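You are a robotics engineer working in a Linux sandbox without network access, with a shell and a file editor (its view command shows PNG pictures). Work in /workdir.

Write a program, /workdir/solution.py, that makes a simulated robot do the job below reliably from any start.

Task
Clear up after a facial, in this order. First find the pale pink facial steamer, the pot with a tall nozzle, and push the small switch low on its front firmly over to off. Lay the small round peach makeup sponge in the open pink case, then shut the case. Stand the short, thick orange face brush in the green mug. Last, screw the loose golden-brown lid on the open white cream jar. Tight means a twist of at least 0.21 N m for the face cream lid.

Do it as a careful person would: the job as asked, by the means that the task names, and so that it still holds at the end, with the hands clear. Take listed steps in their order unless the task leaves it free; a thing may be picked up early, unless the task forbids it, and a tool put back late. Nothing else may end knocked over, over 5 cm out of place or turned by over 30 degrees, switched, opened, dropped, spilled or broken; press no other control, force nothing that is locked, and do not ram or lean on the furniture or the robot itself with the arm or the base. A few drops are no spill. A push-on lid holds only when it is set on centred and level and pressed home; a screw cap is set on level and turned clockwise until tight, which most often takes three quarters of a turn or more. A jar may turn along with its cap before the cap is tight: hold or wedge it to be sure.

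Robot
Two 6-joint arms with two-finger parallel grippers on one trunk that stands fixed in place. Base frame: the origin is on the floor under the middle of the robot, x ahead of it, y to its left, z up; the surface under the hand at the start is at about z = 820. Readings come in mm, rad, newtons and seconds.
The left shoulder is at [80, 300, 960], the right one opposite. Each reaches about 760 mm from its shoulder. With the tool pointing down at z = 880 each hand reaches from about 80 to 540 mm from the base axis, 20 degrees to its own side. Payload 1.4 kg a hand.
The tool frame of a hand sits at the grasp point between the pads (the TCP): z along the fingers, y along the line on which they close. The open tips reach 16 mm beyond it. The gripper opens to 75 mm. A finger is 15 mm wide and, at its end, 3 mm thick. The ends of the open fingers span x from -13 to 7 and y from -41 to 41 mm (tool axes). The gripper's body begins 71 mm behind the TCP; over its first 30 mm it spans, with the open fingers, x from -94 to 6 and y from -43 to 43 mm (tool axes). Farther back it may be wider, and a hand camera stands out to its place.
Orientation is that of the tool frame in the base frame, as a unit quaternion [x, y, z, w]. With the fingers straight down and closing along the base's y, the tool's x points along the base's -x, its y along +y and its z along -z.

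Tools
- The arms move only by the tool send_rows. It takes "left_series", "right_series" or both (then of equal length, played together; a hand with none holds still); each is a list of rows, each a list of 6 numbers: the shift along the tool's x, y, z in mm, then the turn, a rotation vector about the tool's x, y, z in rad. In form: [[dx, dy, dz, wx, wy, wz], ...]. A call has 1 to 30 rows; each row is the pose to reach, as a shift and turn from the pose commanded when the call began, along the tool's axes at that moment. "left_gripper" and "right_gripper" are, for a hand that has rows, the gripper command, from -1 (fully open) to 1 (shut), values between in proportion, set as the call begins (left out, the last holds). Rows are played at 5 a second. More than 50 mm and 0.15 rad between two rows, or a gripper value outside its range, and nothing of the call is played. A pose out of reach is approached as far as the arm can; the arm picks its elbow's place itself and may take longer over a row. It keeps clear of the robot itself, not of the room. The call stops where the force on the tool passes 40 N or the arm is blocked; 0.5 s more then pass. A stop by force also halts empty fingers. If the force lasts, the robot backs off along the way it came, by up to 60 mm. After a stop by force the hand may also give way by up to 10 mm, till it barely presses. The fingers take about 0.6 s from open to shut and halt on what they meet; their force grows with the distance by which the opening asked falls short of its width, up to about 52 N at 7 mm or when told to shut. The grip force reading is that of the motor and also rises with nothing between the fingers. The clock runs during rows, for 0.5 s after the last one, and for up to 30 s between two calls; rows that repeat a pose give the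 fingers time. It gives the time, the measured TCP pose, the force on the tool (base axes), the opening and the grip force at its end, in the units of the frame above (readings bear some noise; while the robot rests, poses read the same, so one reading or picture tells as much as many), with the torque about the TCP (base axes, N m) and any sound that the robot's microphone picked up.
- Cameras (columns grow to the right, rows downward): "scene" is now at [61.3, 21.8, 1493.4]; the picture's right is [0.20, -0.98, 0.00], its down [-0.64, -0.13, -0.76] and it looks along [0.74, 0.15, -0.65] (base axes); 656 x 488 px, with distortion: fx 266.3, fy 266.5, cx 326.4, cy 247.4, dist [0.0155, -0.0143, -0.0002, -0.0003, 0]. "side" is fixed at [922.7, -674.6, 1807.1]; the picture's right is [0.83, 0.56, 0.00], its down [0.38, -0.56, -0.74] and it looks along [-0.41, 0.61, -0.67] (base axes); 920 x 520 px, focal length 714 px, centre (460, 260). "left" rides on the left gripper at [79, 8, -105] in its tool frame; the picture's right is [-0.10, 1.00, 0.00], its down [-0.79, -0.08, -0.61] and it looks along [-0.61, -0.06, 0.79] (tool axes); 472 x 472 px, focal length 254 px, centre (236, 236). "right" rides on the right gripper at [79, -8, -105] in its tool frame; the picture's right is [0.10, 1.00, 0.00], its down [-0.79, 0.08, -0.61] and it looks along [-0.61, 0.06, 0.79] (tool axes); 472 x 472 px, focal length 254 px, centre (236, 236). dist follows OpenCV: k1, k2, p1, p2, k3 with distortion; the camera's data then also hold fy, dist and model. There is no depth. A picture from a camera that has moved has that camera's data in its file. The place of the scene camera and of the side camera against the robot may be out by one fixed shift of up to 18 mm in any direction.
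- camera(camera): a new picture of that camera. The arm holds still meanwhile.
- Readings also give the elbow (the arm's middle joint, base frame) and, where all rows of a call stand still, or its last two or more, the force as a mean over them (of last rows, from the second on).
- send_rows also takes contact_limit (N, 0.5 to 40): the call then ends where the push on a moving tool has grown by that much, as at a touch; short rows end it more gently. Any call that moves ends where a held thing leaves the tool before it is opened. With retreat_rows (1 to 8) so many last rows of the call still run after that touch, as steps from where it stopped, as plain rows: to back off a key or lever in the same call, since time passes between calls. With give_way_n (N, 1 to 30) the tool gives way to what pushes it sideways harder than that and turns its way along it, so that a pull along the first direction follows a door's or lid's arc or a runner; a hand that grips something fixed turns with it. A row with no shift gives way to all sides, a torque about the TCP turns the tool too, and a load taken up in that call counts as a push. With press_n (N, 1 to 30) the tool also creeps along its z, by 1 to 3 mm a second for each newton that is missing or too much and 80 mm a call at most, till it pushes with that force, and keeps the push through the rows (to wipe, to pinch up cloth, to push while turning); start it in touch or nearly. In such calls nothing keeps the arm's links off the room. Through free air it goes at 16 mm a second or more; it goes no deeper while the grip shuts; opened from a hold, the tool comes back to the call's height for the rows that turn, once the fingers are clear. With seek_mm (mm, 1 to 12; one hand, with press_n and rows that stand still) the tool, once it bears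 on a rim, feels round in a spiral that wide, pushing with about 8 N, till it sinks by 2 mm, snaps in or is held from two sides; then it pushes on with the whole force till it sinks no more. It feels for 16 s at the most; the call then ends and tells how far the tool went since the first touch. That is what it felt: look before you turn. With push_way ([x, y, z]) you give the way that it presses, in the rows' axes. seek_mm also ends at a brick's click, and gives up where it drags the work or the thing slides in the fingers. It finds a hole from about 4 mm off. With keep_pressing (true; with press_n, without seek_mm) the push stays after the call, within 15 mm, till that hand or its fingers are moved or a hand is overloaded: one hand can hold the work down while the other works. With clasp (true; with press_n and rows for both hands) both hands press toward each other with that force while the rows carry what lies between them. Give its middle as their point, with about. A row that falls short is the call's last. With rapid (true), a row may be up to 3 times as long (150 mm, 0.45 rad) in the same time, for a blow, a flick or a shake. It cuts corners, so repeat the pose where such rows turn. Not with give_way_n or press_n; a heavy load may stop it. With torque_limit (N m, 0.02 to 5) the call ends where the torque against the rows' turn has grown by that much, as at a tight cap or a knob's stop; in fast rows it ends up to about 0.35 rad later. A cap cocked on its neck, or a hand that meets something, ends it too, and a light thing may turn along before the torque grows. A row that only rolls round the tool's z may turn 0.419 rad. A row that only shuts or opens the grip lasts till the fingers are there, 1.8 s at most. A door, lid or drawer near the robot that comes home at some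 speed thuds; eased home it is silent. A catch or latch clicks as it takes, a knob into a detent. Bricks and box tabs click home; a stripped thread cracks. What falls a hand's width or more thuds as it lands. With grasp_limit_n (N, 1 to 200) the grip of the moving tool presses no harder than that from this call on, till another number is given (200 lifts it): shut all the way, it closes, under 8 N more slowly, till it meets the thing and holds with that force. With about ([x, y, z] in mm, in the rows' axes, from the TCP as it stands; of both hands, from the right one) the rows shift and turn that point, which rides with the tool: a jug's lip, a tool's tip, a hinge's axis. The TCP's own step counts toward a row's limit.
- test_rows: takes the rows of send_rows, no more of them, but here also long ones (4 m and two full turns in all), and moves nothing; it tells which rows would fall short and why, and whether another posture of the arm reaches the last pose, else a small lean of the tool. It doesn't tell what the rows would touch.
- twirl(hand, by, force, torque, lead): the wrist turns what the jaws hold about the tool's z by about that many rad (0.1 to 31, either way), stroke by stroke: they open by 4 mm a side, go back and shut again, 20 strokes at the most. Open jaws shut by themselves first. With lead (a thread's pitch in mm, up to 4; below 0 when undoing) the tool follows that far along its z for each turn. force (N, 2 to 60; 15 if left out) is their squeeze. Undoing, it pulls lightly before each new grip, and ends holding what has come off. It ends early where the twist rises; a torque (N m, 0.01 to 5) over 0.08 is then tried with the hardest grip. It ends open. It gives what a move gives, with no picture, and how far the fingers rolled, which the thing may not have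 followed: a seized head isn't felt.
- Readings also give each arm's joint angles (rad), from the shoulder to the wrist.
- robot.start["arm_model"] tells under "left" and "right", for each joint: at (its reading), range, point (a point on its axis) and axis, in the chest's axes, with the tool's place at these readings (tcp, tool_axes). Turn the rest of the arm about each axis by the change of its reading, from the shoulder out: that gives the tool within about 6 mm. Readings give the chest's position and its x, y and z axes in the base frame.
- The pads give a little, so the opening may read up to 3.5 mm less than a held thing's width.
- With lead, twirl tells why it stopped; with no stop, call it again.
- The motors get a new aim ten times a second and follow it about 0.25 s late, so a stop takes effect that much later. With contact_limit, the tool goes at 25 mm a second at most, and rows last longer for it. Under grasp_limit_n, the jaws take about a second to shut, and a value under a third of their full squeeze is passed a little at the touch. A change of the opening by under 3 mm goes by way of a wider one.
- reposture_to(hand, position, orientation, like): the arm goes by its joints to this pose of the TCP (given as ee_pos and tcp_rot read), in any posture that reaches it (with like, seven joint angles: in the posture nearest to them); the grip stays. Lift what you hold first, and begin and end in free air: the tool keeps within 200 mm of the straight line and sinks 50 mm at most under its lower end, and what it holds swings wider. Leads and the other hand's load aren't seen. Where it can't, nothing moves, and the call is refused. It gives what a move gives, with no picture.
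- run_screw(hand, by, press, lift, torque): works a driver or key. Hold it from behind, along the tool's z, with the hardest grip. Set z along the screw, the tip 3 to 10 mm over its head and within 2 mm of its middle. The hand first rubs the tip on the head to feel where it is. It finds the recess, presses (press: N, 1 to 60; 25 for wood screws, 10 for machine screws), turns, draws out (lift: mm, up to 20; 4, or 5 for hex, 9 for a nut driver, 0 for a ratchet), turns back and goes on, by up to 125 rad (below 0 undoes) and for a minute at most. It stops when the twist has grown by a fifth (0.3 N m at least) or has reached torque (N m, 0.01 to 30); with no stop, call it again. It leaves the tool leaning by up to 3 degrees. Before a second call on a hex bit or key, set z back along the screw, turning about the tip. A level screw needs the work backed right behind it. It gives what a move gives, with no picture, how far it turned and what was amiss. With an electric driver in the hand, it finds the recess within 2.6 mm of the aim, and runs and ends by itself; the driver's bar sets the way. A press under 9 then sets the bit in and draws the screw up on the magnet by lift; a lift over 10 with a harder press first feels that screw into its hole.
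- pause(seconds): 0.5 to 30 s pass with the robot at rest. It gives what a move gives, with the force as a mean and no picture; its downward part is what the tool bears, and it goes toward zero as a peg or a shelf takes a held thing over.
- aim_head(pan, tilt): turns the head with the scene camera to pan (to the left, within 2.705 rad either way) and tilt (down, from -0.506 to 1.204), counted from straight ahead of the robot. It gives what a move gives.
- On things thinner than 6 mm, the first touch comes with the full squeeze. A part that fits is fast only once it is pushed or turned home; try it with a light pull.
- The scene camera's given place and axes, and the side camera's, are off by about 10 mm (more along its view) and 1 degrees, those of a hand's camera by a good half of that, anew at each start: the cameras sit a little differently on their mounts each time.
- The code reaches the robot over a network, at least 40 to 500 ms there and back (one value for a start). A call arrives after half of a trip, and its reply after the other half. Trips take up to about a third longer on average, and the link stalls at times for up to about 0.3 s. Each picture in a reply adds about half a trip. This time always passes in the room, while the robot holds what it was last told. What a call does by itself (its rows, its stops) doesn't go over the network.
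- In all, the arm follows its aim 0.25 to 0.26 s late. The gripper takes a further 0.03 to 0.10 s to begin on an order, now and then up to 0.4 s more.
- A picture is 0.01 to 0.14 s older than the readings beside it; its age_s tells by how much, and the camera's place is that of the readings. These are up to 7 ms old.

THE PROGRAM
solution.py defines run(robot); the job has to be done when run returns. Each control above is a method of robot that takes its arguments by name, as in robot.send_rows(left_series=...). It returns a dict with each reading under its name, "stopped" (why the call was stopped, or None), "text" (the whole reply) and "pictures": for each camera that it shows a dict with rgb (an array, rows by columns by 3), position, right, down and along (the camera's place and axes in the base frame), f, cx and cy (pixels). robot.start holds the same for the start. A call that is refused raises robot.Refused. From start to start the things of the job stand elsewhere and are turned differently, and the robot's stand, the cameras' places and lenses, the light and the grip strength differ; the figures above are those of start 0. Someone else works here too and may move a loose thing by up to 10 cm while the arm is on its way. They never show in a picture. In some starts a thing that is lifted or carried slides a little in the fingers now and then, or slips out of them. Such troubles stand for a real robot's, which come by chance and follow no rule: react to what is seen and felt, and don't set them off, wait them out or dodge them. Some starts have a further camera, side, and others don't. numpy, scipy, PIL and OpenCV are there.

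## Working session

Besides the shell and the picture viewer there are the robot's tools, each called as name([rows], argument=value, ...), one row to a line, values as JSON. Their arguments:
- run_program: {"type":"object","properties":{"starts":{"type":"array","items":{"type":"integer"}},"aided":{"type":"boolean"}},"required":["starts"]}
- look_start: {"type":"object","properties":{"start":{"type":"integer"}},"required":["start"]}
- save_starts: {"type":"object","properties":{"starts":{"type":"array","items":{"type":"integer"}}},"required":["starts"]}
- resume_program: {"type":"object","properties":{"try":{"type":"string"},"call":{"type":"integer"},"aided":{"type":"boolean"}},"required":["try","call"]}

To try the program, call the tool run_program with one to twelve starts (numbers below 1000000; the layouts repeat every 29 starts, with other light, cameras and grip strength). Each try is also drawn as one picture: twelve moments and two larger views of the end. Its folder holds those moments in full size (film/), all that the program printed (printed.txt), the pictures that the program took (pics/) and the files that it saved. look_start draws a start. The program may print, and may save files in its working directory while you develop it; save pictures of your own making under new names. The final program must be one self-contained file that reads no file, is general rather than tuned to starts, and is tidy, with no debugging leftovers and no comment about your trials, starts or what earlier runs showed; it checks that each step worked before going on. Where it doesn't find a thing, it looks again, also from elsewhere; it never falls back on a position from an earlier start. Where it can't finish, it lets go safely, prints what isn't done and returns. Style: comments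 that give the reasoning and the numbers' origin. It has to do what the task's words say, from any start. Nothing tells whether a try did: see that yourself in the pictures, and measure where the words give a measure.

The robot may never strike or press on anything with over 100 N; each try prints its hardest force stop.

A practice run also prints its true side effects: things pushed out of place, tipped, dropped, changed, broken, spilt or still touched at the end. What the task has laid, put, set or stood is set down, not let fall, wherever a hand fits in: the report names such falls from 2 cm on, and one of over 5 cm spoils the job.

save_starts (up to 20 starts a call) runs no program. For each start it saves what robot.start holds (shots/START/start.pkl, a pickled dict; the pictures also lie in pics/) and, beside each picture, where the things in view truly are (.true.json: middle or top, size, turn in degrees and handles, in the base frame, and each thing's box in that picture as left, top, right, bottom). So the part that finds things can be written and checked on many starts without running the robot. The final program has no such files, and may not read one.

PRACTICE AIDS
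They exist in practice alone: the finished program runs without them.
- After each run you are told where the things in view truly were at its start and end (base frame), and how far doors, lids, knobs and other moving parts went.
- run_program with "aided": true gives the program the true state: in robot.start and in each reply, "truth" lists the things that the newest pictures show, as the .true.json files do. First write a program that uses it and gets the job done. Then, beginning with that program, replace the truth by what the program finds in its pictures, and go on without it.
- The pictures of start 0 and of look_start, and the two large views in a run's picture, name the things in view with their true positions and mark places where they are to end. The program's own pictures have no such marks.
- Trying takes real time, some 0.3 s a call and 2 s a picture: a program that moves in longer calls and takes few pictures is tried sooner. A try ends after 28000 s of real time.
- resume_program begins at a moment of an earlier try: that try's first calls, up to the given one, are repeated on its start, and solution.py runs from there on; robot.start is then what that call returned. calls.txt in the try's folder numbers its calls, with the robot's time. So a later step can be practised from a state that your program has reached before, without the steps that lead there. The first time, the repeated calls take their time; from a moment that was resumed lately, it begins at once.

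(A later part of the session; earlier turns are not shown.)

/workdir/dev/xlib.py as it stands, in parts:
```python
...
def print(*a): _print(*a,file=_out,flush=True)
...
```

```bash
cd /workdir && cat src/g_room.py src/h_bench.py src/i_hands.py src/j_steps.py
```

```text
# --------------------------------------------------------------------------------------------------- clearance

def hand_points(width):
    """Points (x, y, z, radius) in the tool frame that cover the fingers, the gripper's body and its camera."""
    rows = []
    for z in (16, 11, 5, -2, -10, -19, -28, -38, -48, -58, -66):
        back = np.interp(z, [-60, -47, -35, -20, 0, 16], [-94, -88, -57, -41, -23, -8])
        thick = np.interp(z, [-66, -12, 16], [31, 7, 2.5])
        across = np.linspace(back, 7, math.ceil((7 - back) / (6 if z > -15 else 14)) + 1)
        rows += [[x, side * (width / 2 + thick), z, 0] for x in across for side in (-1, 1)]
        rows += [[x, side * (width / 2 + thick / 3), z, 0] for x in (back, 7) for side in (-1, 1) if z < -15]
    rows += [[x, y, z, 10] for x in np.linspace(-84, -2, 6) for y in np.linspace(-37, 37, 5) for z in (-70, -90)]
    rows += [[-44, 0, z, 36] for z in (-115, -140, -166)]
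    rows += [[x, 0, -120, 10] for x in (5, 25, 45, 65)] + [[87, 0, -114, 27]]
    return np.array(rows, float)


class Solid:
    """An upright prism with rounded corners, hollow if it has a wall."""

    def __init__(self, foot, axes, half, corner, height, wall=None):
        self.foot, self.axes, self.half, self.corner = foot, axes, np.array(half, float), corner
        self.height, self.wall = height, wall

    def distance(self, points):
        local = (points - self.foot) @ self.axes
        q = abs(local[..., :2]) - self.half + self.corner
        side = norm(np.maximum(q, 0)) + np.minimum(q.max(-1), 0) - self.corner
        if self.wall:
            side = abs(side + self.wall / 2) - self.wall / 2
        above = abs(local[..., 2] - self.height / 2) - self.height / 2
        return np.hypot(np.maximum(side, 0), np.maximum(above, 0)) + np.minimum(np.maximum(side, above), 0)


def solids(name, pose):
    axes = attitude(pose)

    def post(radius, low, high, x=0.0, y=0.0, wall=None):
        return Solid(place([x, y, low], pose), axes, [radius] * 2, radius, high - low, wall)

    if name == "case":
        lid_axes = axes @ rot([-pose[6], 0, 0])
        return [Solid(pose[:3], axes, [CASE_L, CASE_W], 16, CASE_H, 3),
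                Solid(place(swung([0, -1.5, 36], pose[6]), pose), lid_axes, [CASE_L, CASE_W + 1.5], 16, 4.5)]
    if name == "mug":  # the handle, 35 mm deep and lower than the rim, may point any way
        return [post(MUG_R, 0, MUG_H, wall=4), post(MUG_R + 35, 0, MUG_H - 12, wall=38)]
    if name == "brush":
        return [post(15.5, 0, 55), post(10.6, 55, 118)]
    if name == "steamer":  # the pot, and the nozzle behind it with its overhanging spout
        return [post(58, 0, 115, 82, -5), post(30, 0, 260, 150, -5), post(45, 190, 260, 125, -5)]
    if name == "switch":
        return [Solid(place([17, -5, 0], pose), axes, [14, 30], 4, 29)]
    return [post({"sponge": SPONGE_R, "lid": LID_R, "jar": JAR_R}[name], 0, HEIGHT[name])]


def clearance(arm, p, R, width, obstacles, load=None, floor=TABLE):
    """For each tool pose, the least gap between arm, hand or load and the obstacles or the counter."""
    cloud = hand_points(width) if load is None else np.vstack([hand_points(width), load])
    _, _, elbow, joint, _ = arm.chain.links(arm.chain.solve(p, R)[0])
    forearm = np.stack([joint + t * (elbow - joint) for t in (0, 0.15, 0.3, 0.5)], 1)
    points = np.concatenate([p[:, None] + cloud[:, :3] @ R.transpose(0, 2, 1), forearm], 1)
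    radius = np.append(cloud[:, 3], [48, 42, 38, 38])
    gap = (points[..., 2] - floor - radius).min(1)
    for solid in obstacles:
        near = norm(p[:, :2] - solid.foot[:2]) < 380
        if near.any():
            gap[near] = np.minimum(gap[near], (solid.distance(points[near]) - radius).min(1))
    return gap


def orientations(leans, tilts=(0,), spacing=10):
    """Tool axes for every azimuth: leaned about the closing line, with that line tilted out of level."""
    azimuth, lean, tilt = (a * DEG for a in grid(np.arange(0, 360, spacing), leans, tilts))
    return about_z(azimuth) @ rot(np.outer(tilt, [1, 0, 0])) @ tool_axes(0.0, lean), lean, tilt


def strain(arm, p, R):
    """A cost for postures near the end of the reach or near a joint's stop."""
    q, spare = arm.chain.solve(p, R)
    return np.exp(-np.maximum(spare, 0) / 8) + np.exp(-np.maximum(arm.chain.slack(q), 0) / (8 * DEG)) \
        + 0.15 * (q[..., 4] ** 2 + 0.3 * q[..., 5] ** 2)


def cramped(gap, least, ample):
    """A cost for a gap: endless below the least, none from the ample one on."""
    return np.where(gap < least, np.inf, 3 * np.clip((ample - gap) / (ample - least), 0, 1) ** 2)


def cheapest(cost, extra, batch=24):
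    """The least of cost + extra(indices), and its index.  `extra` is slow and never negative."""
    order, best = np.argsort(cost), (np.inf, 0)
    for first in range(0, len(order), batch):
        chunk = order[first:first + batch]
        chunk = chunk[cost[chunk] < best[0]]
        if not len(chunk):
            break
        total = cost[chunk] + extra(chunk)
        best = min(best, (total.min(), chunk[total.argmin()]))
    return best


class Plan:
    """A tool pose at a thing, and the straight way out of it.  `spot` is the thing's place when it was planned."""

    def __init__(self, cost, arm, p, R, out, spot):
        self.cost, self.arm, self.p, self.R, self.out, self.spot = cost, arm, p, R, out, spot


def plan_contact(arm, p, R, out, cost, width, obstacles, spot, least=2.0, ample=12.0, floor=TABLE - 8):
    """The cheapest of some contact poses that the arm reaches, and enters with room to spare.

    The counter is taken as lower than it is, since fingertips are meant to come near it.
    """
    reachable = arm.reaches(p, R) & arm.reaches(p + out, R)
    cost = np.where(reachable, cost + strain(arm, p, R) + 0.5 * strain(arm, p + out, R), np.inf)

    def tightness(k):
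        gap = clearance(arm, p[k], R[k], width, obstacles, floor=floor)
        for share in (0.25, 0.5, 0.75, 1):
            free = np.flatnonzero(gap >= least)
            gap[free] = np.minimum(gap[free], clearance(arm, (p[k] + share * out[k])[free], R[k][free], width,
                                                        obstacles, floor=floor))
        return cramped(gap, least, ample)

    total, k = cheapest(cost, tightness)
    return Plan(total, arm, p[k], R[k], out[k], spot)
# ------------------------------------------------------------------------------------------- the place of work

OPEN = 75.0
SCENE_SPREAD = np.array([10, 10, 14, 1.2 * DEG, 1.2 * DEG, 1.2 * DEG])  # from the brief


class Grip:
    """A thing in the hand.  Its pose is kept as if the hand were still at `frame`, where it took the thing."""

    def __init__(self, name, pose, frame):
        self.name, self.pose, self.frame = name, pose, frame

    def in_tool(self, points):
        return (points - self.frame[0]) @ self.frame[1]

    def point(self, height):
        return self.in_tool(place([0, 0, height], self.pose))

    def axis(self):
        return attitude(self.pose)[:, 2] @ self.frame[1]

    def cloud(self):
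        points = self.in_tool(np.vstack(shape(self.name, self.pose))[::5])
        return np.column_stack([points, np.zeros(len(points))])


class Bench:
    """The two arms and what is known of the things."""

    def __init__(self, robot):
        self.robot, self.belief = robot, Belief()
        self.arms = [Arm(robot, side, self.belief) for side in ("left", "right")]
        self.belief.put("scene", np.zeros(6), SCENE_SPREAD)
        self.known = set()  # things that stand on the counter by themselves, at a place that is known
        self.parked, self.last_view = set(), None

    def __getitem__(self, name):
        return self.belief[name]

    def obstacles(self, *but):
        return [solid for name in self.known - set(but) for solid in solids(name, self[name])]

    # Looking

    def cover(self, view, name):
        """The pixels in which a thing can't show, for the gripper or a nearer thing."""
        def depth(thing):
            return norm(middle(thing, self[thing]) - view.eye[0])

        mask = np.zeros_like(view.blind)
        for other in self.known - {name, "switch"}:
            ahead = ((np.vstack(shape(other, self[other])) - view.eye[0]) @ view.eye[1][:, 2]).min() > 10
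            if name in self.known and ahead and depth(other) < depth(name) and (name, other) != ("switch", "steamer"):
                for hull in hulls(view, other, self[other]):
                    paint(mask, hull)
        return grown(mask, 2) | view.blind

    def learn(self, view, camera, eye_of, wanted, lost):
        """Match a picture against all that should show in it.  Returns the names of the things that were seen.

        `wanted` things are looked for as far as someone may have shoved them, `lost` ones everywhere in reach.
        """
        sightings = []
        for name in sorted(self.known | set(lost)):
            hidden, sighting = self.cover(view, name), None
            if name in self.known and view.shows(view.project(middle(name, self[name])), hidden):
                sighting = find(view, name, self[name], 45, hidden)
            if not sighting and name in wanted and name in self.known:
                sighting = find(view, name, self[name], 150, hidden)
            if not sighting and name in lost:
                hinge = self[name][6] if name in self.belief else 100 * DEG * (name == "case")
                sighting = find(view, name, standing(520, 180, 0, hinge), 520, view.blind, turned=True)
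                if sighting:
                    self.enter(name, sighting.pose)
            if sighting:
                sightings.append(sighting)
        if sightings:
            self.belief.absorb(camera, eye_of, sightings)
        view.eye, self.last_view = eye_of(self[camera]), view
        return {s.name for s in sightings}

    def enter(self, name, pose):
        """Take note of a thing that rests on the counter."""
        lying = abs(pose[4]) > 1
        self.belief.put(name, [*pose[:2], TABLE + 15.5 * lying, 0, 92 * DEG * lying, *pose[5:]],
                        ON_COUNTER + np.array([0, 0, 3, 0, 0.05, 0, 0]) * lying)
        self.known.add(name)

    def overview(self, lost=()):
        """Look with the head's camera, the arms out of its way."""
        for arm in self.arms:
            self.park(arm)
        view = View(self.robot.camera(camera="scene")["pictures"]["scene"])
        position, axes = view.eye

        def eye_of(errors):
            return position + errors[:3], axes @ rot(errors[3:])

        view.eye = eye_of(self["scene"])
        view.balance()
        return self.learn(view, "scene", eye_of, self.known, lost)

    def look(self, arm, *wanted, lost=()):
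        """Look with a hand's camera.  A held thing is measured too, and counts as seen only if it is still there."""
        view, seen, grip = arm.view(), set(), arm.held
        if grip:
            view.eye = arm.eye(self[arm.side], grip.frame)
            # The pads keep it centred and square to their closing line; it can slide and swing between them.
            sighting = find(view, grip.name, grip.pose, 40, view.blind, freedom=np.array([6, 6, 6, .06, .06, .06, 1e-3]))
            if sighting:
                grip.pose, seen = sighting.pose, {grip.name}
            mask = np.zeros_like(view.blind)
            for hull in hulls(view, grip.name, grip.pose):
                paint(mask, hull)
            view.blind, view.eye = view.blind | grown(mask, 3), arm.eye(self[arm.side])
        return seen | self.learn(view, arm.side, arm.eye, wanted, lost)

    # Moving about

    def posture(self, arm, swing, radius=300.0, height=1030.0):
        """A raised posture, drawn in, with the arm's plane swung away from straight ahead to its own side."""
        azimuth = math.copysign(swing, arm.chain.foot[1])
        return np.append((arm.chain.foot + radius * heading(azimuth))[:2], height), tool_axes(azimuth, 12 * DEG)

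    def park(self, arm):
        if arm.side not in self.parked:
            self.travel(arm, *self.posture(arm, 0))
            arm.follow([arm.angles(), arm.chain.solve(*self.posture(arm, 85 * DEG, 255))[0]])
            self.parked.add(arm.side)

    def travel(self, arm, p, R, width=None):
        """Go to a pose by the lowest way that keeps clear of the things.  Only one arm is out at a time."""
        if arm.side in self.parked:
            for other in self.arms:
                self.park(other)
            arm.follow([arm.angles(), arm.chain.solve(*self.posture(arm, 0))[0]])
            self.parked.remove(arm.side)
        load, obstacles = arm.held and arm.held.cloud(), self.obstacles()

        def gaps(q):  # the counter counts as 35 mm higher, for low clutter that isn't looked for
            return clearance(arm, *arm.chain.pose(q), max(arm.width, width or 0), obstacles, load, TABLE + 35)

        def raised(p, R):
            inward = unit((arm.chain.foot - p) * [1, 1, 0])
            for height in (0, 35, 70, 110, 160):
                spots = p + height * (UP + np.outer([0, 0.3, 0.6, 1, 1.5], inward))
                reached = arm.reaches(spots, np.tile(R, (len(spots), 1, 1))) | (height == 0)
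                if reached.any():
                    yield height, arm.chain.solve(spots[reached.argmax()], R)[0]

        ups, downs = list(raised(*arm.pose())), list(raised(p, R))
        start, end = ups[0][1], downs[0][1]
        first, last = gaps(np.array([start, end])) - 3
        best = (-np.inf, None)
        for _, corners in sorted(((h0 + h1, [start, a, b, end]) for h0, a in ups for h1, b in downs),
                                 key=lambda way: way[0]):
            q = polyline(corners, 0.04)
            track = arm.chain.pose(q)[0]
            # 30 mm of room are asked for, but less near the ends, which may lie close to things.
            need = np.minimum(30, np.minimum(first + 0.25 * norm(track - track[0]), last + 0.25 * norm(track - p)))
            best = max(best, ((gaps(q) - need).min(), corners), key=lambda way: way[0])
            if best[0] >= 0:
                break
        if best[0] < -18:
            raise Trouble("there is no clear way for the hand")
        return arm.follow(best[1], 0.7 if arm.held else 1.0, width=width)
# ------------------------------------------------------------------------------------- approaching and carrying

class Lost(Trouble):
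    """A thing is not where it was thought to be, in the hand or on the counter."""


def aimed(bench, plan, name):
    """A plan's contact point, kept with its thing as the pictures correct that thing's place."""
    return plan.p + middle(name, bench[name]) - plan.spot


def approach(bench, name, planner, width=None, stops=(1.0, 0.45)):
    """Bring a hand up to a thing by stages, looking at each, and plan anew if the thing has been moved."""
    for _ in range(6):
        plan = planner()
        if plan.cost == np.inf:
            raise Trouble(f"no way to get a hand at the {name}")
        arm, turn = plan.arm, bench[name][5]
        bench.travel(arm, plan.p + plan.out, plan.R, width)
        for stage, share in enumerate(stops):
            if stage:
                arm.settle(aimed(bench, plan, name) + share * plan.out, plan.R, 2.0)
            before, seen = middle(name, bench[name]), bench.look(arm, name)
            if arm.held and arm.held.name not in seen:
                raise Lost(arm.held.name)
            if name not in seen:
                raise Lost(name)
            now = middle(name, bench[name])
            if norm(now - before) > (6 if stage else 15) or (name == "case" and abs(bench[name][5] - turn) > 6 * DEG):
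                break
        else:
            return plan
        arm.line(plan.p + plan.out, plan.R)
        bench.look(arm, name)  # someone may still have been pushing it
    raise Trouble(f"the {name} does not keep still")


# For each thing that is carried: the height on it at which it is gripped, the point of the pads (tool x, y, z)
# that is put there, the jaws' opening on the way in, their squeeze, and the openings that mean a hold.
HOLDS = {
    "sponge": (15.0, [0, 0, 9], 72, 6, (15, 56)),
    "brush": (98.0, [-4, 0, 2], 50, 25, (10, 33)),
    "lid": (7.0, [-1, 0, 11.5], OPEN, 35, (53, 63)),
}


def plan_pick(bench, name, leans, follow_up):
    """The best grip on a thing, by either hand, counting what `follow_up` says it costs to put it down."""
    height, pad, width = HOLDS[name][:3]
    pose = bench[name]
    R, lean, _ = orientations(leans)
    if abs(pose[4]) > 1:  # a lying brush is taken across its length
        square = abs(R[:, :, 1] @ attitude(pose)[:, 2]) < 0.1
        R, lean, pad = R[square], lean[square], [0, 0, 9]
    p = place([0, 0, height], pose) - R @ pad
    out = 60 * unit(UP * 0.5 - R[:, :, 2])
    # Grips that hold the thing alike differ only in how easy they are to reach.
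    alike = np.round(attitude(pose)[:, 2] @ R[:, :, 0] * 4) * (abs(pose[4]) > 1) + 100 * lean
    plans = [plan_contact(arm, p[k], R[k], out[k], np.zeros(k.sum()), width, bench.obstacles(name), middle(name, pose),
                          least=5, ample=20, floor=TABLE - 18)
             for arm in bench.arms for k in (alike == kind for kind in np.unique(alike))]
    cost = np.array([plan.cost + 0.3 * (plan.arm.side in bench.parked) for plan in plans])
    total, k = cheapest(cost, lambda ks: [follow_up(plans[k].arm, Grip(name, pose, (plans[k].p, plans[k].R))).cost
                                          for k in ks], batch=1)
    plans[k].cost = total
    return plans[k]


def pick(bench, name, planner):
    _, _, width, squeeze, (least, most) = HOLDS[name]
    plan = approach(bench, name, planner, width)
    arm = plan.arm
    arm.settle(aimed(bench, plan, name) + 0.15 * plan.out, plan.R, 1.5)
    arm.settle(aimed(bench, plan, name), plan.R)
    pose = bench[name]
    arm.jaws(0, grasp_limit_n=squeeze)
    frame = arm.pose()
    pose[:3] -= frame[1][:, 1] * ((place([0, 0, HOLDS[name][0]], pose) - frame[0]) @ frame[1][:, 1])  # jaws centre it
    arm.held = Grip(name, pose, frame)
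    bench.known.remove(name)
    arm.shift(0.4 * plan.out + 5 * UP, step=8)
    if not least < arm.width < most or name not in bench.look(arm):
        raise Lost(name)
    return arm


def uprights(grip, R, allowed):
    """Of some tool axes, those that hold a thing within an angle of upright or nearly; the latter are righted."""
    axis = R @ grip.axis()
    tilt = np.arccos(np.clip(axis[:, 2], -1, 1))
    excess = np.maximum(tilt - allowed, 0)
    keep = excess < 6 * DEG
    return (rot(unit(np.cross(axis, UP)) * excess[:, None]) @ R)[keep], (tilt - excess)[keep]
# --------------------------------------------------------------------------------------------------- the steps

TIP = np.array([0.0, 0.0, 16.0])


def switch_off(bench):
    def planner():
        # The shut fingertips make a blade; rolled level it fits the rocker's lower half, the camera off to the side.
        azimuth, lean, roll = (a * DEG for a in grid(np.arange(-45, 46, 7.5), np.arange(36, 62, 3),
                                                     np.r_[-114:-60:8, 66:115:8]))
        pose = bench["switch"]
        R = about_z(pose[5]) @ tool_axes(azimuth, lean, roll)
        inward = heading(pose[5])
        out = 55 * unit(0.3 * UP - inward - R[:, :, 2])
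        cost = 3 * (1 - R[:, :, 2] @ inward) + 2 * abs(R[:, 2, 0])
        p = place([-5, 0, 10.5], pose) - R @ TIP
        return min((plan_contact(arm, p, R, out, cost, 0, bench.obstacles("switch"), middle("switch", pose), 6, 18)
                    for arm in bench.arms), key=lambda plan: plan.cost)

    plan = approach(bench, "switch", planner, 0)
    arm, inward = plan.arm, heading(bench["switch"][5])
    arm.settle(aimed(bench, plan, "switch") - 9 * inward + 2 * UP, plan.R, 1.5)
    bench.look(arm, "switch")
    arm.settle(aimed(bench, plan, "switch") - 7 * inward, plan.R)
    for depth in (4, 8, 12):
        reply = arm.line(aimed(bench, plan, "switch") + depth * inward, plan.R, 4)
        note(reply["text"][-200:], arm.pose()[0] - aimed(bench, plan, "switch"), arm.force)
        arm.view()
    arm.line(aimed(bench, plan, "switch") - 20 * inward + 5 * UP, plan.R)
    arm.line(aimed(bench, plan, "switch") + plan.out, plan.R)
    bench.belief.fade("switch", 1, [0, 0, 0, 0, 0, 0, 0.2])
    bench.look(arm, "switch")


def plan_sponge_drop(bench, arm, grip):
    pose = bench["case"]
    R, tilt = uprights(grip, orientations(np.arange(-30, 61, 6), np.arange(-30, 31, 10))[0], 35 * DEG)
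    k, fall = grid(np.arange(len(R)), [1.0, 9, 17, 28])
    R, tilt = R[k], tilt[k]
    height = 3 + fall + np.hypot(SPONGE_R * np.sin(tilt), SPONGE_H / 2 * np.cos(tilt))
    p = pose[:3] + np.outer(height, UP) - R @ grip.point(SPONGE_H / 2)
    cost = (tilt / (25 * DEG)) ** 2 + (fall / 14) ** 2
    return plan_contact(arm, p, R, np.outer(48 - fall, UP), cost, 58, bench.obstacles("sponge"),
                        middle("case", pose), 2, 8)


def stow_sponge(bench):
    arm = pick(bench, "sponge", lambda: plan_pick(bench, "sponge", np.arange(0, 56, 5),
                                                  lambda arm, grip: plan_sponge_drop(bench, arm, grip)))
    plan = approach(bench, "case", lambda: plan_sponge_drop(bench, arm, arm.held), stops=(1.0, 0.9))
    arm.settle(aimed(bench, plan, "case") + 0.5 * plan.out, plan.R, 1.5)
    arm.settle(aimed(bench, plan, "case"), plan.R, 1.5)
    arm.view()
    arm.jaws(59)
    arm.held = None
    arm.view()
    arm.shift(plan.out, step=8)
    bench.look(arm, "case")


def plan_shut(bench):
    pose = bench["case"]
    angles = np.append(np.arange(pose[6], 4 * DEG, -8 * DEG), 0)
    spots = np.array([place(swung([0, -20, 40.5], angle), pose) for angle in angles])
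    normals = np.array([attitude(pose) @ rot([-angle, 0, 0])[:, 2] for angle in angles])
    R = orientations(np.arange(-20, 56, 7.5), (-30, -15, 0, 15, 30), 15)[0]
    others, best = bench.obstacles("case"), Plan(np.inf, *[None] * 5)

    def touching(arm, R, step):
        """Where the tool is when it touches the lid at one of the angles, and how far its tip then stands off."""
        lid, off = solids("case", np.append(pose[:6], angles[step]))[1:], np.zeros(len(R))
        for _ in range(3):
            p = spots[step] + np.outer(off, normals[step]) - R @ TIP
            off -= np.minimum(clearance(arm, p, R, 0, lid), 0) * 1.3
        return spots[step] + np.outer(off, normals[step]) - R @ TIP, off

    for arm in bench.arms:
        ends = [spots[0] + 15 * normals[0] + 35 * UP, spots[0] + 15 * normals[0], spots[len(spots) // 2], spots[-1]]
        able = R[np.all([arm.reaches(end - R @ TIP, R) for end in ends], 0)]
        if not len(able):
            continue
        p, off = touching(arm, able, 0)
        last = touching(arm, able, -1)[0]
        cost = off / 6 + (1 + able[:, 2, 2]) + 0.3 * (arm.side in bench.parked) + 0.5 * strain(arm, last, able)
        cost += cramped(clearance(arm, last, able, 0, others), 8, 25)
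        plan = plan_contact(arm, p + 13 * normals[0], able, np.tile(35 * UP, (len(able), 1)), cost, 0,
                            bench.obstacles(), middle("case", pose), 5, 10)
        if plan.cost < best.cost:
            best, plan.arc = plan, [touching(arm, plan.R[None], step)[0][0] - plan.p for step in range(len(angles))]
    return best


def shut_case(bench):
    plan = approach(bench, "case", lambda: plan_shut(bench), 0, stops=(1.0, 1.0))
    arm, start = plan.arm, aimed(bench, plan, "case")
    arm.settle(start, plan.R, 2.0)
    for part in np.array_split(np.array(plan.arc), 3):
        reply = arm.play([(start + offset, plan.R) for offset in part])
        note(reply["text"][-200:], arm.force)
        arm.view()
    for depth in (5, 10, 15):
        reply = arm.line(start + plan.arc[-1] - depth * UP, plan.R, 4)
        note(reply["text"][-200:], arm.pose()[0] - start - plan.arc[-1], arm.force)
        arm.view()
    arm.line(start + plan.arc[-1] + 45 * UP, plan.R)
    arm.line(start + plan.arc[-1] + 45 * UP, plan.R)
    bench.belief.put("case", np.append(bench["case"][:6], 0), ON_COUNTER)
    bench.look(arm, "case")


def plan_brush_drop(bench, arm, grip):
    R, tilt = uprights(grip, orientations(np.arange(-60, 76, 5))[0], 8 * DEG)
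    p = bench["mug"][:3] + 5 * UP - R @ grip.point(0) - 55 * R @ grip.axis() * [1, 1, 0]
    return plan_contact(arm, p, R, np.tile(112 * UP, (len(R), 1)), (tilt / (6 * DEG)) ** 2, 36,
                        bench.obstacles("brush"), middle("mug", bench["mug"]), 3, 12)


def stand_brush(bench):
    arm = pick(bench, "brush", lambda: plan_pick(bench, "brush", np.arange(0, 51, 5),
                                                 lambda arm, grip: plan_brush_drop(bench, arm, grip)))
    plan = approach(bench, "mug", lambda: plan_brush_drop(bench, arm, arm.held), stops=(1.0, 0.97))
    arm.settle(aimed(bench, plan, "mug") + 0.2 * plan.out, plan.R, 3)
    arm.settle(aimed(bench, plan, "mug"), plan.R, 1.5)
    arm.view()
    arm.jaws(36)
    arm.held = None
    arm.shift(55 * unit(UP - plan.R[:, 2]), step=8)
    bench.look(arm, "mug")


def plan_lid_seat(bench, arm, grip):
    R = uprights(grip, orientations(np.arange(-10, 46, 5))[0], 0)[0]
    seat = bench["jar"][:3] + JAR_H * UP
    p = seat - R @ grip.point(0)
    turned = about_z(-60 * DEG) @ R
    cost = np.where(arm.reaches(seat - turned @ grip.point(0), turned), strain(arm, seat - turned @ grip.point(0), turned), np.inf)
    return plan_contact(arm, p, R, np.tile(35 * UP, (len(R), 1)), cost + 2 * (1 + R[:, 2, 2]), 70,
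                        bench.obstacles("lid", "jar"), middle("jar", bench["jar"]), 5, 20)


def screw_lid(bench):
    arm = pick(bench, "lid", lambda: plan_pick(bench, "lid", np.arange(0, 41, 5),
                                               lambda arm, grip: plan_lid_seat(bench, arm, grip)))
    plan = approach(bench, "jar", lambda: plan_lid_seat(bench, arm, arm.held), stops=(1.0, 0.7))
    experiment(bench, arm, plan)


def prepare(bench):
    for arm in bench.arms:
        arm.view(bench.robot.start)
        p, R = arm.pose()
        arm.line(p + [-30, 0, 120], tool_axes(0.0, 10 * DEG), 30)
    bench.robot.aim_head(pan=0.3, tilt=0.9)
    bench.overview(lost=("steamer", "sponge", "case", "brush", "mug", "lid", "jar"))
    bench.belief.put("switch", np.append(bench["steamer"][:5], [0, 9 * DEG]), [20, 20, 0.4, 0.004, 0.004, 0.1, 0.05])
    bench.known.add("switch")
```

```bash
cd /workdir && cat dev/wrap.py dev/e1.py dev/lib.py dev/plan3.py dev/replay.py dev/mont.py; python3 tr.py
```

```text
# ==== development wrapper
import pickle, time as _time, traceback
np.set_printoptions(suppress=True, precision=1, linewidth=220)
_out = open('out.txt', 'w')
def note(*a): print(*[str(x).replace('\n', ' | ') for x in a], file=_out, flush=True)
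class _Log:
    def __init__(s, robot):
        s.r = robot; s.items = [('start', {}, robot.start)]; s.start = robot.start; s.Refused = robot.Refused; s.n = 0
    def __getattr__(s, name):
        f = getattr(s.r, name)
        def g(**k):
            out = f(**k); s.n += 1; s.items.append((name, k, out))
            extra = {a: b for a, b in out.items() if 'sound' in a or 'heard' in a}
            if out.get('stopped') or extra: note(f'#{s.n}', name, 'STOPPED', out.get('stopped'), extra)
            return out
        return g
_looks = []
_absorb, _learn, _find, _look = Belief.absorb, Bench.learn, find, Bench.look
_found = []
def find(view, name, *a, **k):
    s = _find(view, name, *a, **k); _found.append((name, s, view.eye)); return s
def _learn2(self, view, camera, eye_of, wanted, lost):
    before = {n: self[n] for n in self.known}
    seen = _learn(self, view, camera, eye_of, wanted, lost)
    _looks.append(dict(n=self.robot.n, camera=camera, eye=view.eye, blind=np.packbits(view.blind), found=[(n, s and s.pose, s and (s.overlap, s.support), e, s and s.pixels[s.weight > .3]) for n, s, e in _found], belief={n: self[n] for n in self.known}))
    txt = ' '.join(f"{n}:{s.overlap:.2f}/{s.support:.2f}" + (f"/{norm(self[n][:3] - before[n][:3]):.1f}" if n in before else '') if s else f"{n}:-" for n, s, e in _found); _found.clear()
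    note(f'#{self.robot.n} look', camera, wanted if camera != 'scene' else '', txt)
    for a in self.arms:
        if a.held and a.side == camera: note('    held', a.held.point(HOLDS[a.held.name][0]), np.degrees(np.arcsin(a.held.axis()[:2])), 'w', a.width)
    return seen
Bench.learn = _learn2
def _absorb2(self, *a):
    m = _absorb(self, *a)
    if m: note('    MOVED', m)
    return m
Belief.absorb = _absorb2
_travel = Bench.travel
def _travel2(self, arm, p, R, width=None):
    note(f'#{self.robot.n} travel', arm.side, p, 'q', np.degrees(arm.chain.solve(p, R)[0]).round(), 'lean', round(math.degrees(math.acos(-R[2, 2])))); return _travel(self, arm, p, R, width)
Bench.travel = _travel2
_settle = Arm.settle
def _settle2(self, p, R, *a, **k):
    n = self.robot.n; r = _settle(self, p, R, *a, **k); q, A = self.pose()
    note(f'#{self.robot.n} settle {self.robot.n - n}x', p, 'err', q - p, np.degrees(rotvec(A @ R.T)), 'F', self.force); return r
Arm.settle = _settle2
def _wrap(main):
    def run(robot):
        robot = _Log(robot)
        try: main(robot)
        except Exception: note(traceback.format_exc()); print(traceback.format_exc()[-400:])
        finally:
            note('cpu', _time.process_time())
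            pickle.dump((robot.items, _looks), open('log.pkl', 'wb'))
    return run
def experiment(bench, arm, plan):
    grip = arm.held
    def target(h):
        R = uprights(grip, plan.R[None], 0)[0][0]
        return bench["jar"][:3] + (JAR_H + h) * UP - R @ grip.point(0), R
    arm.settle(*target(8)); bench.look(arm, "jar")
    arm.settle(*target(3))
    def tell(r, tag):
        p, R = arm.pose(); T = {t['name']: t for t in r.get('truth', [])}
        note(tag, 'lid foot', p + R @ grip.point(0) - bench['jar'][:3], 'F', arm.force, 'T', arm.torque.tolist(), 'w', arm.width, r['stopped'], 'roll', round(math.degrees(arm.q[5])), [(k, T[k]['centre'], T[k].get('yaw'), T[k].get('tilt')) for k in ('face cream lid', 'face cream jar') if k in T])
    for i in range(4):
        r = arm.shift(-4 * UP, step=2); tell(r, 'down')
    tell(bench.robot.camera(camera=arm.side) | {'stopped': None}, 'pic')
    for stroke in range(7):
        p, R = arm.pose(); c = grip.point(0); down = R.T @ -UP
        n = 10
        r = arm.send([[0, 0, 0, *map(float, down * (60 * DEG) * k / n)] for k in range(1, n + 1)], about=c.tolist(), press_n=12, push_way=down.tolist(), torque_limit=0.45)
        tell(r, f'stroke {stroke}'); note(r['text'][:300])
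        tell(bench.robot.camera(camera=arm.side) | {'stopped': None}, 'pic')
        turned = rotvec(R.T @ arm.pose()[1]) @ down
        r = arm.send([[0.0] * 6] * 3, **{arm.side + '_gripper': -1.0}, press_n=1, push_way=down.tolist()) if 0 else None
        p1 = arm.pose()[0]
        for i in range(12):
            if arm.force[2] < 3 and i > 1 or arm.pose()[0][2] > p1[2] + 0.8: break
            r = arm.send([[*map(float, -4 * down), 0, 0, 0]])
        tell(r, f'eased {i}')
        r = arm.jaws(72); tell(r, 'opened')
        seat = p1 * [0, 0, 1] + bench['jar'][:3] * [1, 1, 0] - (plan.R @ c) * [1, 1, 0]
        p, R = arm.pose(); centre = p + R @ c
        arm.play([(centre - about_z(turned * k / 8) @ R @ c, about_z(turned * k / 8) @ R) for k in range(1, 9)])
        arm.settle(seat, plan.R)
        r = arm.jaws(0); tell(r, 'shut')
    arm.jaws(75); arm.held = None; arm.shift(60 * UP); bench.look(arm)

def main(robot):
    bench = Bench(robot)
    prepare(bench)
    for step in (switch_off, stow_sponge, shut_case, stand_brush, screw_lid):
        note('=====', step.__name__)
        step(bench)
    bench.overview()
run = _wrap(main)
import pickle,sys,glob,json,time,os
sys.path.insert(0,'/workdir/dev'); sys.path.insert(0,'/workdir')
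from mont import mont
for _f in sorted(glob.glob('/workdir/src/[a-y]_*.py')): exec(compile(open(_f).read(),_f,'exec'))
np.set_printoptions(suppress=True,precision=2,linewidth=200)
def poses_of(T):
    """true poses from a list of truth entries"""
    D={}
    for t in T: D[t['name']+('_top' if 'top' in t else '')]=t
    P={}
    for k,n in(('makeup sponge','sponge'),('silicone face brush','brush'),('face cream lid','lid'),('face cream jar','jar')):
        if k in D: P[n]=standing(*D[k]['centre'][:2])
    if 'mint mug_top' in D: P['mug']=standing(*D['mint mug_top']['top'][:2],D['mint mug_top']['yaw']*DEG)
    if 'travel soap case lid' in D:
        t=D['travel soap case lid']; ax=np.array(t['axis']); yaw=math.atan2(-ax[1],-ax[0])
        c=np.array(t['pivot'])-34*heading(yaw+math.pi/2); P['case']=standing(c[0],c[1],yaw,t['now']*DEG)
    for k in('travel soap case','travel soap case_top'):
        if k in D and 'case' in P: t=D[k]; P['case'][:2]=t.get('centre',t.get('top'))[:2]
    if 'steamer switch' in D:
        t=D['steamer switch']; P['switch']=standing(*t['pivot'][:2],0,t['now']*DEG); P['steamer']=P['switch'].copy()
    return P
def start_truth(i):
    T=[]
    for j in (i%29,i%29+29):
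        for f in glob.glob(f'/workdir/shots/{j}/pics/*.true.json'): T+=json.load(open(f))['things']
    return poses_of(T)
def draw(view,items,scale=2,box=None):
    im=cv2.resize(view.rgb[...,::-1].astype(np.uint8),None,fx=scale,fy=scale,interpolation=cv2.INTER_CUBIC)
    for s in items:
        if s is None: continue
        for h in hulls(view,s.name,s.pose): cv2.polylines(im,[(((h+.5)*scale-.5)*16).astype(np.int32)],True,(255,0,0),1,cv2.LINE_AA,4)
        if hasattr(s,'pixels') and scale>2:
            for p,w in zip(s.pixels,s.weight):
                if w>.3: cv2.circle(im,tuple((((p+.5)*scale-.5)*16).astype(int).tolist()),16,(0,0,255),-1,cv2.LINE_AA,4)
    if box is not None: im=im[max(0,int(box[1]*scale)):int(box[3]*scale),max(0,int(box[0]*scale)):int(box[2]*scale)]
    return im
def crop(view,s,out=380,pad=10):
    r=np.vstack(hulls(view,s.name,s.pose)); c=(r.min(0)+r.max(0))/2; h=(r.max(0)-r.min(0)).max()/2+pad; k=out/(2*h)
    M=np.float32([[k,0,out/2-k*c[0]],[0,k,out/2-k*c[1]]])
    im=cv2.warpAffine(view.rgb[...,::-1].astype(np.uint8),M,(out,out),flags=cv2.INTER_CUBIC)
    f=lambda p:((np.asarray(p)-c)*k+out/2)*16
    for hh in hulls(view,s.name,s.pose): cv2.polylines(im,[f(hh).astype(np.int32)],True,(255,0,0),1,cv2.LINE_AA,4)
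    if hasattr(s,'pixels'):
        for p,w in zip(s.pixels,s.weight):
            if w>.3: cv2.circle(im,tuple(f(p).astype(int).tolist()),20,(0,0,255),-1,cv2.LINE_AA,4)
    return im
class Fake:
    def __init__(s,name,pose): s.name=name; s.pose=pose
from plan1 import *
def bench_of(i):
    st=pickle.load(open(f'shots/{i}/start.pkl','rb')); b=Bench(Rob(st)); T=start_truth(i)
    for n in T: b.enter(n,T[n])
    b.parked={'right'}
    return b
def show(p):
    if p.cost==np.inf: return 'INF'
    q=np.degrees(p.arm.chain.solve(p.p,p.R)[0]).round()
    return f"{p.cost:.1f}{p.arm.side[0]} l{math.degrees(math.acos(-p.R[2,2])):.0f} r{q[5]:.0f}"
if __name__=='__main__':
  for i in range(29):
    b=bench_of(i); o=f'{i:2d}'
    for n,leans,f in(('sponge',np.arange(0,56,5),plan_sponge_drop),('brush',np.arange(0,51,5),plan_brush_drop),('lid',np.arange(0,41,5),plan_lid_seat)):
        t=time.time(); p=plan_pick(b,n,leans,lambda a,g:f(b,a,g)); o+=f' | {n} {show(p)}'
        if p.cost<np.inf: d=f(b,p.arm,Grip(n,b[n],(p.p,p.R))); o+=' > '+show(d)
        o+=f' {time.time()-t:.0f}s'; b.known.discard(n)
        if n=='sponge': t=time.time(); o+=f' | shut {show(plan_shut(b))} {time.time()-t:.0f}s'
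    print(o,flush=True)
from lib import *
class Rob:
    def __init__(s,start): s.start=start; s.next=None
    def camera(s,camera): return s.next
def scene_eye(v):
    p,C=v.eye
    return lambda e:(p+e[:3],C@rot(e[3:]))
def hidden_for(v,name,B,names):
    m=np.zeros_like(v.blind); d=lambda n:norm(middle(n,B[n])-v.eye[0])
    for n in names:
        if n!=name and n in B and d(n)<d(name) and {n,name}!={'switch','steamer'} and n!='switch' and (middle(n,B[n])-v.eye[0])@v.eye[1][:,2]>30:
            for h in hulls(v,n,B[n]): paint(m,h)
    return grown(m,2)|v.blind
def replay(d,i,use_truth=False,names=('sponge','case','brush','lid','jar','mug','switch','steamer'),learn=None,verbose=True):
    L=pickle.load(open(f'runs/{d}/log.pkl','rb')); T=start_truth(i); rob=Rob(L[0][2]); B=Belief()
    arms={h:Arm(rob,h,B) for h in('left','right')}; out=[]
    for n in names:
        if use_truth: B.put(n,T[n],[.3,.3,.2,.002,.002,.005,.005])
        else: B.put(n,T[n]+np.r_[8,-8,0,0,0,0,0],ON_COUNTER*[1,1,1,1,1,.2,5 if n=='switch' else 1])
    for h in arms: rob.next=L[0][2]; arms[h].view()
    for k,(nm,kw,r) in enumerate(L):
        if 'left_ee_pos' in r:
            for a in arms.values(): a.read(r)
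        if nm!='camera' or kw['camera'] not in arms: continue
        a=arms[kw['camera']]; rob.next=r; t=time.time(); v=a.view(); S=[]; miss=[]
        for n in names:
            hid=hidden_for(v,n,B,names)
            if not v.shows(v.project(middle(n,B[n])),hid): continue
            s=find(v,n,B[n],40,hid)
            (S if s else miss).append(s or n)
        U=[s for s in S if learn is None or s.name in learn]
        pre={s.name:round(float(np.median(abs(s.misses(B[s.name])))),1) for s in S}
        mv=B.absorb(a.side,a.eye,U) if U else []
        v.eye=a.eye(B[a.side])
        if verbose: print(k,a.side,pre,'miss',miss,'moved',mv,round(time.time()-t,1))
        out.append((k,a.side,v,S))
    if verbose:
        for h in arms: e=B[h]; print(h,np.degrees(e[OFFSET]),np.degrees(e[GIVE]),e[SHIFT],e[MOUNT]*[1,1,1,57,57,57],arms[h].tips_seen)
        for n in names: print(n,B[n]-T[n])
    return out,B,T
if __name__=='__main__':
    out,B,T=replay(sys.argv[1],int(sys.argv[2]),learn=('sponge','case','brush','lid','jar'))
import sys,cv2,numpy as np,glob,os
def mont(files,out,cols=4,scale=1.0):
    ims=[]
    for f in files:
        im=cv2.imread(f) if isinstance(f,str) else f.copy()
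        if scale!=1: im=cv2.resize(im,None,fx=scale,fy=scale,interpolation=cv2.INTER_AREA if scale<1 else cv2.INTER_CUBIC)
        if isinstance(f,str): cv2.putText(im,os.path.basename(f)[:-4],(5,18),0,0.6,(0,0,255),2)
        ims.append(im)
    h=max(i.shape[0] for i in ims); w=max(i.shape[1] for i in ims)
    rows=(len(ims)+cols-1)//cols
    M=np.zeros((rows*h,cols*w,3),np.uint8)
    for k,im in enumerate(ims): M[k//cols*h:k//cols*h+im.shape[0],k%cols*w:k%cols*w+im.shape[1]]=im
    cv2.imwrite(out,M)
if __name__=='__main__':
    mont(sys.argv[3:],'v/a.png',int(sys.argv[1]),float(sys.argv[2]))
0 4 L [398 298 885] R [ 397 -303  884] sw (726,165) sp (610,30) case (507,-102,-140) 100.0 br (509,258) 0 mug (517,550,56) jar (417,175) lid (470,90)
1 4 L [306 300 885] R [ 398 -303  884] sw (776,115) sp (660,-20) case (669,-133,63) 100.0 br (629,193) 0 mug (451,370,-99) jar (473,139) lid (520,40)
2 4 L [398 300 885] R [ 399 -300  885] sw (726,165) sp (610,30) case (480,-116,171) 100.0 br (602,211) 0 mug (391,467,-166) jar (449,242) lid (470,90)
3 4 L [497 302 886] R [ 305 -300  885] sw (676,115) sp (560,-20) case (452,-202,-156) 100.0 br (389,261) 0 mug (470,513,-159) jar (452,174) lid (420,40)
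4 4 L [398 297 884] R [ 396 -300  884] sw (676,165) sp (560,30) case (423,-95,-151) 100.0 br (536,180) 0 mug (415,415,-31) jar (465,173) lid (420,90)
5 4 L [397 303 887] R [ 397 -300  886] sw (726,215) sp (610,80) case (485,55,-171) 100.0 br (507,212) 0 mug    --    jar (413,370) lid (470,140)
6 4 L [398 303 888] R [ 394 -300  886] sw (726,215) sp (610,80) case (421,-46,-163) 100.0 br (514,367) 0 mug (370,526,108) jar (560,178) lid (470,140)
7 4 L [308 302 886] R [ 398 -301  885] sw (726,165) sp (610,30) case (474,-99,-147) 100.0 br (455,345) 0 mug (428,472,-172) jar (493,219) lid (470,90)
8 4 L [398 302 888] R [ 396 -303  885] sw (776,215) sp (660,80) case (430,-5,-155) 100.0 br (552,237) 0 mug (558,486,-165) jar (440,338) lid (520,140)
9 4 L [398 299 885] R [ 396 -303  885] sw (726,165) sp (610,30) case (373,-110,-97) 100.0 br (542,327) 0 mug (440,540,-144) jar (465,213) lid (470,90)
10 4 L [399 304 886] R [ 398 -301  885] sw (726,115) sp (610,-20) case (464,-162,140) 100.0 br (606,203) 0 mug (525,510,-98) jar (480,249) lid    --   
11 4 L [306 298 885] R [ 399 -300  885] sw (676,165) sp (560,30) case (371,-161,51) 100.0 br (468,337) 0 mug (443,472,131) jar (533,227) lid (420,90)
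12 4 L [398 303 886] R [ 397 -300  884] sw (726,165) sp (610,30) case (531,-162,-169) 100.0 br (423,325) 0 mug (486,442,-18) jar (357,193) lid (470,90)
13 4 L [394 303 891] R [ 398 -301  885] sw (726,165) sp (610,30) case    --    100.0 br (604,242) 0 mug (482,498,31) jar (457,295) lid (470,90)
14 4 L [306 299 884] R [ 396 -300  884] sw (676,165) sp (560,30) case (406,-160,-37) 100.0 br (473,354) 0 mug (387,467,-172) jar (561,149) lid (420,90)
15 4 L [398 300 886] R [ 398 -297  886] sw (726,215) sp (610,80) case (445,-91,-79) 100.0 br (429,401) 0 mug (450,570,94) jar (613,222) lid (470,140)
16 4 L [400 301 885] R [ 394 -301  885] sw (726,165) sp (610,30) case (544,-143,-39) 100.0 br (526,281) 0 mug (526,456,-61) jar (402,223) lid (470,90)
17 4 L [397 300 886] R [ 398 -298  885] sw (726,165) sp (610,30) case (427,-85,-81) 100.0 br (421,385) 0 mug (444,546,43) jar (564,126) lid (470,90)
18 4 L [397 299 885] R [ 398 -303  885] sw (726,165) sp (610,30) case (516,-146,-121) 100.0 br (545,227) 0 mug (438,459,-5) jar (489,348) lid (470,90)
19 4 L [397 302 886] R [ 399 -300  885] sw (726,165) sp (610,30) case (538,-119,-131) 100.0 br (477,322) 0 mug (434,490,-150) jar (382,226) lid (470,90)
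20 4 L [398 302 884] R [ 397 -299  884] sw (726,165) sp (610,30) case (436,-146,149) 100.0 br (473,306) 0 mug (474,444,-14) jar (599,156) lid (470,90)
21 4 L [398 303 886] R [ 393 -300  884] sw (726,165) sp (610,30) case    --    100.0 br (553,193) 0 mug    --    jar (426,186) lid (470,90)
22 4 L [400 298 886] R [ 398 -303  884] sw (726,165) sp (610,30) case    --    100.0 br (475,311) 0 mug (419,480,16) jar (421,180) lid (470,90)
23 4 L [398 303 886] R [ 398 -300  885] sw (726,165) sp (610,30) case    --    100.0 br (557,180) 0 mug (483,521,27) jar (560,99) lid (470,90)
24 4 L [306 302 884] R [ 305 -298  884] sw (726,265) sp (610,130) case (372,31,20) 100.0 br (551,468) 0 mug (418,552,-27) jar (412,364) lid (470,190)
25 4 L [397 300 885] R [ 400 -297  886] sw (726,215) sp (610,80) case (404,43,167) 100.0 br (655,309) 0 mug (518,471,115) jar (556,322) lid (470,140)
26 4 L [398 302 886] R [ 398 -303  884] sw (676,165) sp (560,30) case    --    100.0 br (460,318) 0 mug (388,510,159) jar (371,230) lid (420,90)
27 4 L [398 300 886] R [ 398 -303  886] sw (726,215) sp (610,80) case    --    100.0 br (498,463) 0 mug (471,560,-159) jar (351,251) lid (470,140)
28 4 L [309 300 885] R [ 398 -303  884] sw (776,165) sp (660,30) case (610,-125,28) 100.0 br (447,343) 0 mug (546,518,99) jar (525,229) lid (520,90)
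29 4 L [397 299 885] R [ 397 -300  885] sw (726,165) sp (610,30) case (507,-102,-140) 100.0 br (509,258) 0 mug (517,550,56) jar (417,175) lid (470,90)
30 4 L [306 300 885] R [ 398 -299  884] sw (776,115) sp (660,-20) case (669,-133,63) 100.0 br (629,193) 0 mug (451,370,-99) jar (473,139) lid (520,40)
31 4 L [398 303 886] R [ 399 -300  885] sw (726,165) sp (610,30) case (480,-116,171) 100.0 br (602,211) 0 mug (391,467,-166) jar (449,242) lid (470,90)
32 4 L [497 302 886] R [ 305 -300  885] sw (676,115) sp (560,-20) case (452,-202,-156) 100.0 br (389,261) 0 mug (470,513,-159) jar (452,174) lid (420,40)
33 4 L [398 299 885] R [ 397 -303  884] sw (676,165) sp (560,30) case (423,-95,-151) 100.0 br (536,180) 0 mug (415,415,-31) jar (465,173) lid (420,90)
34 4 L [398 303 887] R [ 398 -301  886] sw (726,215) sp (610,80) case (485,55,-171) 100.0 br (507,212) 0 mug    --    jar (413,370) lid (470,140)
35 4 L [396 303 887] R [ 394 -300  886] sw (726,215) sp (610,80) case (421,-46,-163) 100.0 br (514,367) 0 mug (370,526,108) jar (560,178) lid (470,140)
36 4 L [308 300 885] R [ 398 -302  885] sw (726,165) sp (610,30) case (474,-99,-147) 100.0 br (455,345) 0 mug (428,472,-172) jar (493,219) lid (470,90)
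37 4 L [398 303 888] R [ 395 -303  885] sw (776,215) sp (660,80) case (430,-5,-155) 100.0 br (552,237) 0 mug (558,486,-165) jar (440,338) lid (520,140)
38 4 L [398 300 885] R [ 397 -297  884] sw (726,165) sp (610,30) case (373,-110,-97) 100.0 br (542,327) 0 mug (440,540,-144) jar (465,213) lid (470,90)
39 4 L [398 299 886] R [ 398 -301  884] sw (726,115) sp (610,-20) case (464,-162,140) 100.0 br (606,203) 0 mug (525,510,-98) jar (480,249) lid    --   
```

View /workdir/start0/pics/000_scene.png

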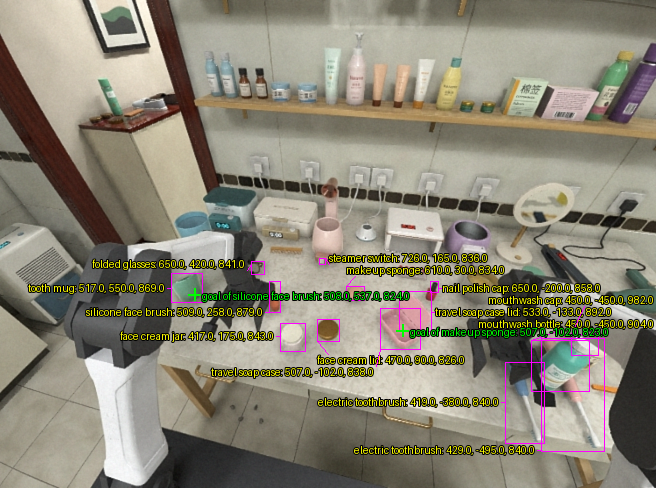

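```bash
cd /workdir && sed -i 's/attitude(pose)\[:, 2\] @ R\[:, :, 0\] \* 4/R[:, :, 0] @ attitude(pose)[:, 2] * 4/' src/i_hands.py && timeout 560 python3 dev/plan3.py
```

```text
 0 | sponge 0.3l l40 r-22 > 0.2l l36 r-7 0s | shut 1.2r l35 r26 0s | brush 0.5l l40 r-4 > 0.5l l40 r2 0s | lid 0.1l l10 r-3 > 0.1l l10 r18 0sTraceback (most recent call last):
  File "/workdir/dev/plan3.py", line 15, in <module>
    t=time.time(); p=plan_pick(b,n,leans,lambda a,g:f(b,a,g)); o+=f' | {n} {show(p)}'
                     ~~~~~~~~~^^^^^^^^^^^^^^^^^^^^^^^^^^^^^^^
  File "/workdir/src/i_hands.py", line 63, in plan_pick
    total, k = cheapest(cost, lambda ks: [follow_up(plans[k].arm, Grip(name, pose, (plans[k].p, plans[k].R))).cost
               ~~~~~~~~^^^^^^^^^^^^^^^^^^^^^^^^^^^^^^^^^^^^^^^^^^^^^^^^^^^^^^^^^^^^^^^^^^^^^^^^^^^^^^^^^^^^^^^^^^^
                                          for k in ks], batch=1)
                                          ^^^^^^^^^^^^^^^^^^^^^^
  File "/workdir/src/g_room.py", line 97, in cheapest
    total = cost[chunk] + extra(chunk)
                          ~~~~~^^^^^^^
  File "/workdir/src/i_hands.py", line 63, in <lambda>
    total, k = cheapest(cost, lambda ks: [follow_up(plans[k].arm, Grip(name, pose, (plans[k].p, plans[k].R))).cost
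                                          ~~~~~~~~~^^^^^^^^^^^^^^^^^^^^^^^^^^^^^^^^^^^^^^^^^^^^^^^^^^^^^^^^^^
  File "/workdir/dev/plan3.py", line 15, in <lambda>
    t=time.time(); p=plan_pick(b,n,leans,lambda a,g:f(b,a,g)); o+=f' | {n} {show(p)}'
                                                    ~^^^^^^^
  File "/workdir/src/j_steps.py", line 113, in plan_brush_drop
    p = bench["mug"][:3] + 5 * UP - R @ grip.point(0) - 55 * R @ grip.axis() * [1, 1, 0]
        ~~~~~^^^^^^^
  File "/workdir/src/h_bench.py", line 38, in __getitem__
    return self.belief[name]
           ~~~~~~~~~~~^^^^^^
  File "/workdir/src/e_belief.py", line 17, in __getitem__
    return self.mean[self.slots[name]]
                     ~~~~~~~~~~^^^^^^
KeyError: 'mug'
```

```bash
cd /workdir && python3 - <<'P'
import json,glob,collections
c=collections.Counter()
for i in range(29):
    S=set()
    for j in (i,i+29):
        for f in glob.glob(f'shots/{j}/pics/*.true.json'):
            for t in json.load(open(f))['things']:
                if 'mug' in t['name'] or 'soap' in t['name']: S.add((t['name'],tuple(sorted(k for k in t if k not in('name','box')))))
    for s in S: c[s]+=1
for k,v in c.items(): print(v,k)
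for f in glob.glob(f'shots/1/pics/*.true.json'):
    for t in json.load(open(f))['things']:
        if 'mug' in t['name']: print(t)
P
cat tr.py
```

```text
29 ('travel soap case', ('size', 'top', 'yaw'))
25 ('mint mug', ('size', 'top', 'yaw'))
23 ('travel soap case', ('centre', 'foot_top_z', 'size', 'tilt', 'yaw'))
27 ('tooth mug', ('centre', 'foot_top_z', 'size', 'tilt', 'yaw'))
29 ('travel soap case lid', ('axis', 'centre', 'handles', 'moves', 'now', 'pivot', 'shut_open'))
16 ('hand soap bottle', ('centre', 'foot_top_z', 'size', 'tilt', 'yaw'))
9 ('hand soap pump', ('axis', 'centre', 'handles', 'moves', 'now', 'shut_open'))
{'name': 'tooth mug', 'centre': [451.0, 370.0, 869.0], 'size': [111.0, 76.0, 98.0], 'yaw': -99.0, 'tilt': 0, 'foot_top_z': [820.0, 918.0], 'box': [399, 164, 439, 225]}
{'name': 'tooth mug', 'centre': [451.0, 370.0, 869.0], 'size': [111.0, 76.0, 98.0], 'yaw': -99.0, 'tilt': 0, 'foot_top_z': [820.0, 918.0], 'box': [190, 262, 209, 279]}
{'name': 'tooth mug', 'centre': [451.0, 370.0, 869.0], 'size': [111.0, 76.0, 98.0], 'yaw': -99.0, 'tilt': 0, 'foot_top_z': [820.0, 918.0]}
{'name': 'tooth mug', 'centre': [451.0, 370.0, 869.0], 'size': [111.0, 76.0, 98.0], 'yaw': -99.0, 'tilt': 0, 'foot_top_z': [820.0, 918.0], 'box': [266, 285, 327, 345]}
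import json,pickle,sys,glob
import numpy as np
def truth(i):
    T={}
    for f in glob.glob(f'shots/{i}/pics/*.true.json'):
        for t in json.load(open(f))['things']:
            k=t['name']+('_top' if 'top' in t else '')
            T.setdefault(k,t)
    return T
if __name__=='__main__':
  for i in range(40):
    s=pickle.load(open(f'shots/{i}/start.pkl','rb'))
    T=truth(i)
    def g(k,yaw=False):
        t=T.get(k)
        if not t: return '   --   '
        c=t['centre']; return f"({c[0]:.0f},{c[1]:.0f}"+(f",{t['yaw']:.0f})" if yaw else ')')
    print(i,len(s['pictures']),'L',np.round(s['left_ee_pos']).astype(int),'R',np.round(s['right_ee_pos']).astype(int),'sw',g('steamer switch'),'sp',g('makeup sponge'),'case',g('travel soap case',1),T['travel soap case lid']['now'],'br',g('silicone face brush'),T.get('silicone face brush',{}).get('tilt'),'mug',g('tooth mug',1),'jar',g('face cream jar'),'lid',g('face cream lid'))
```

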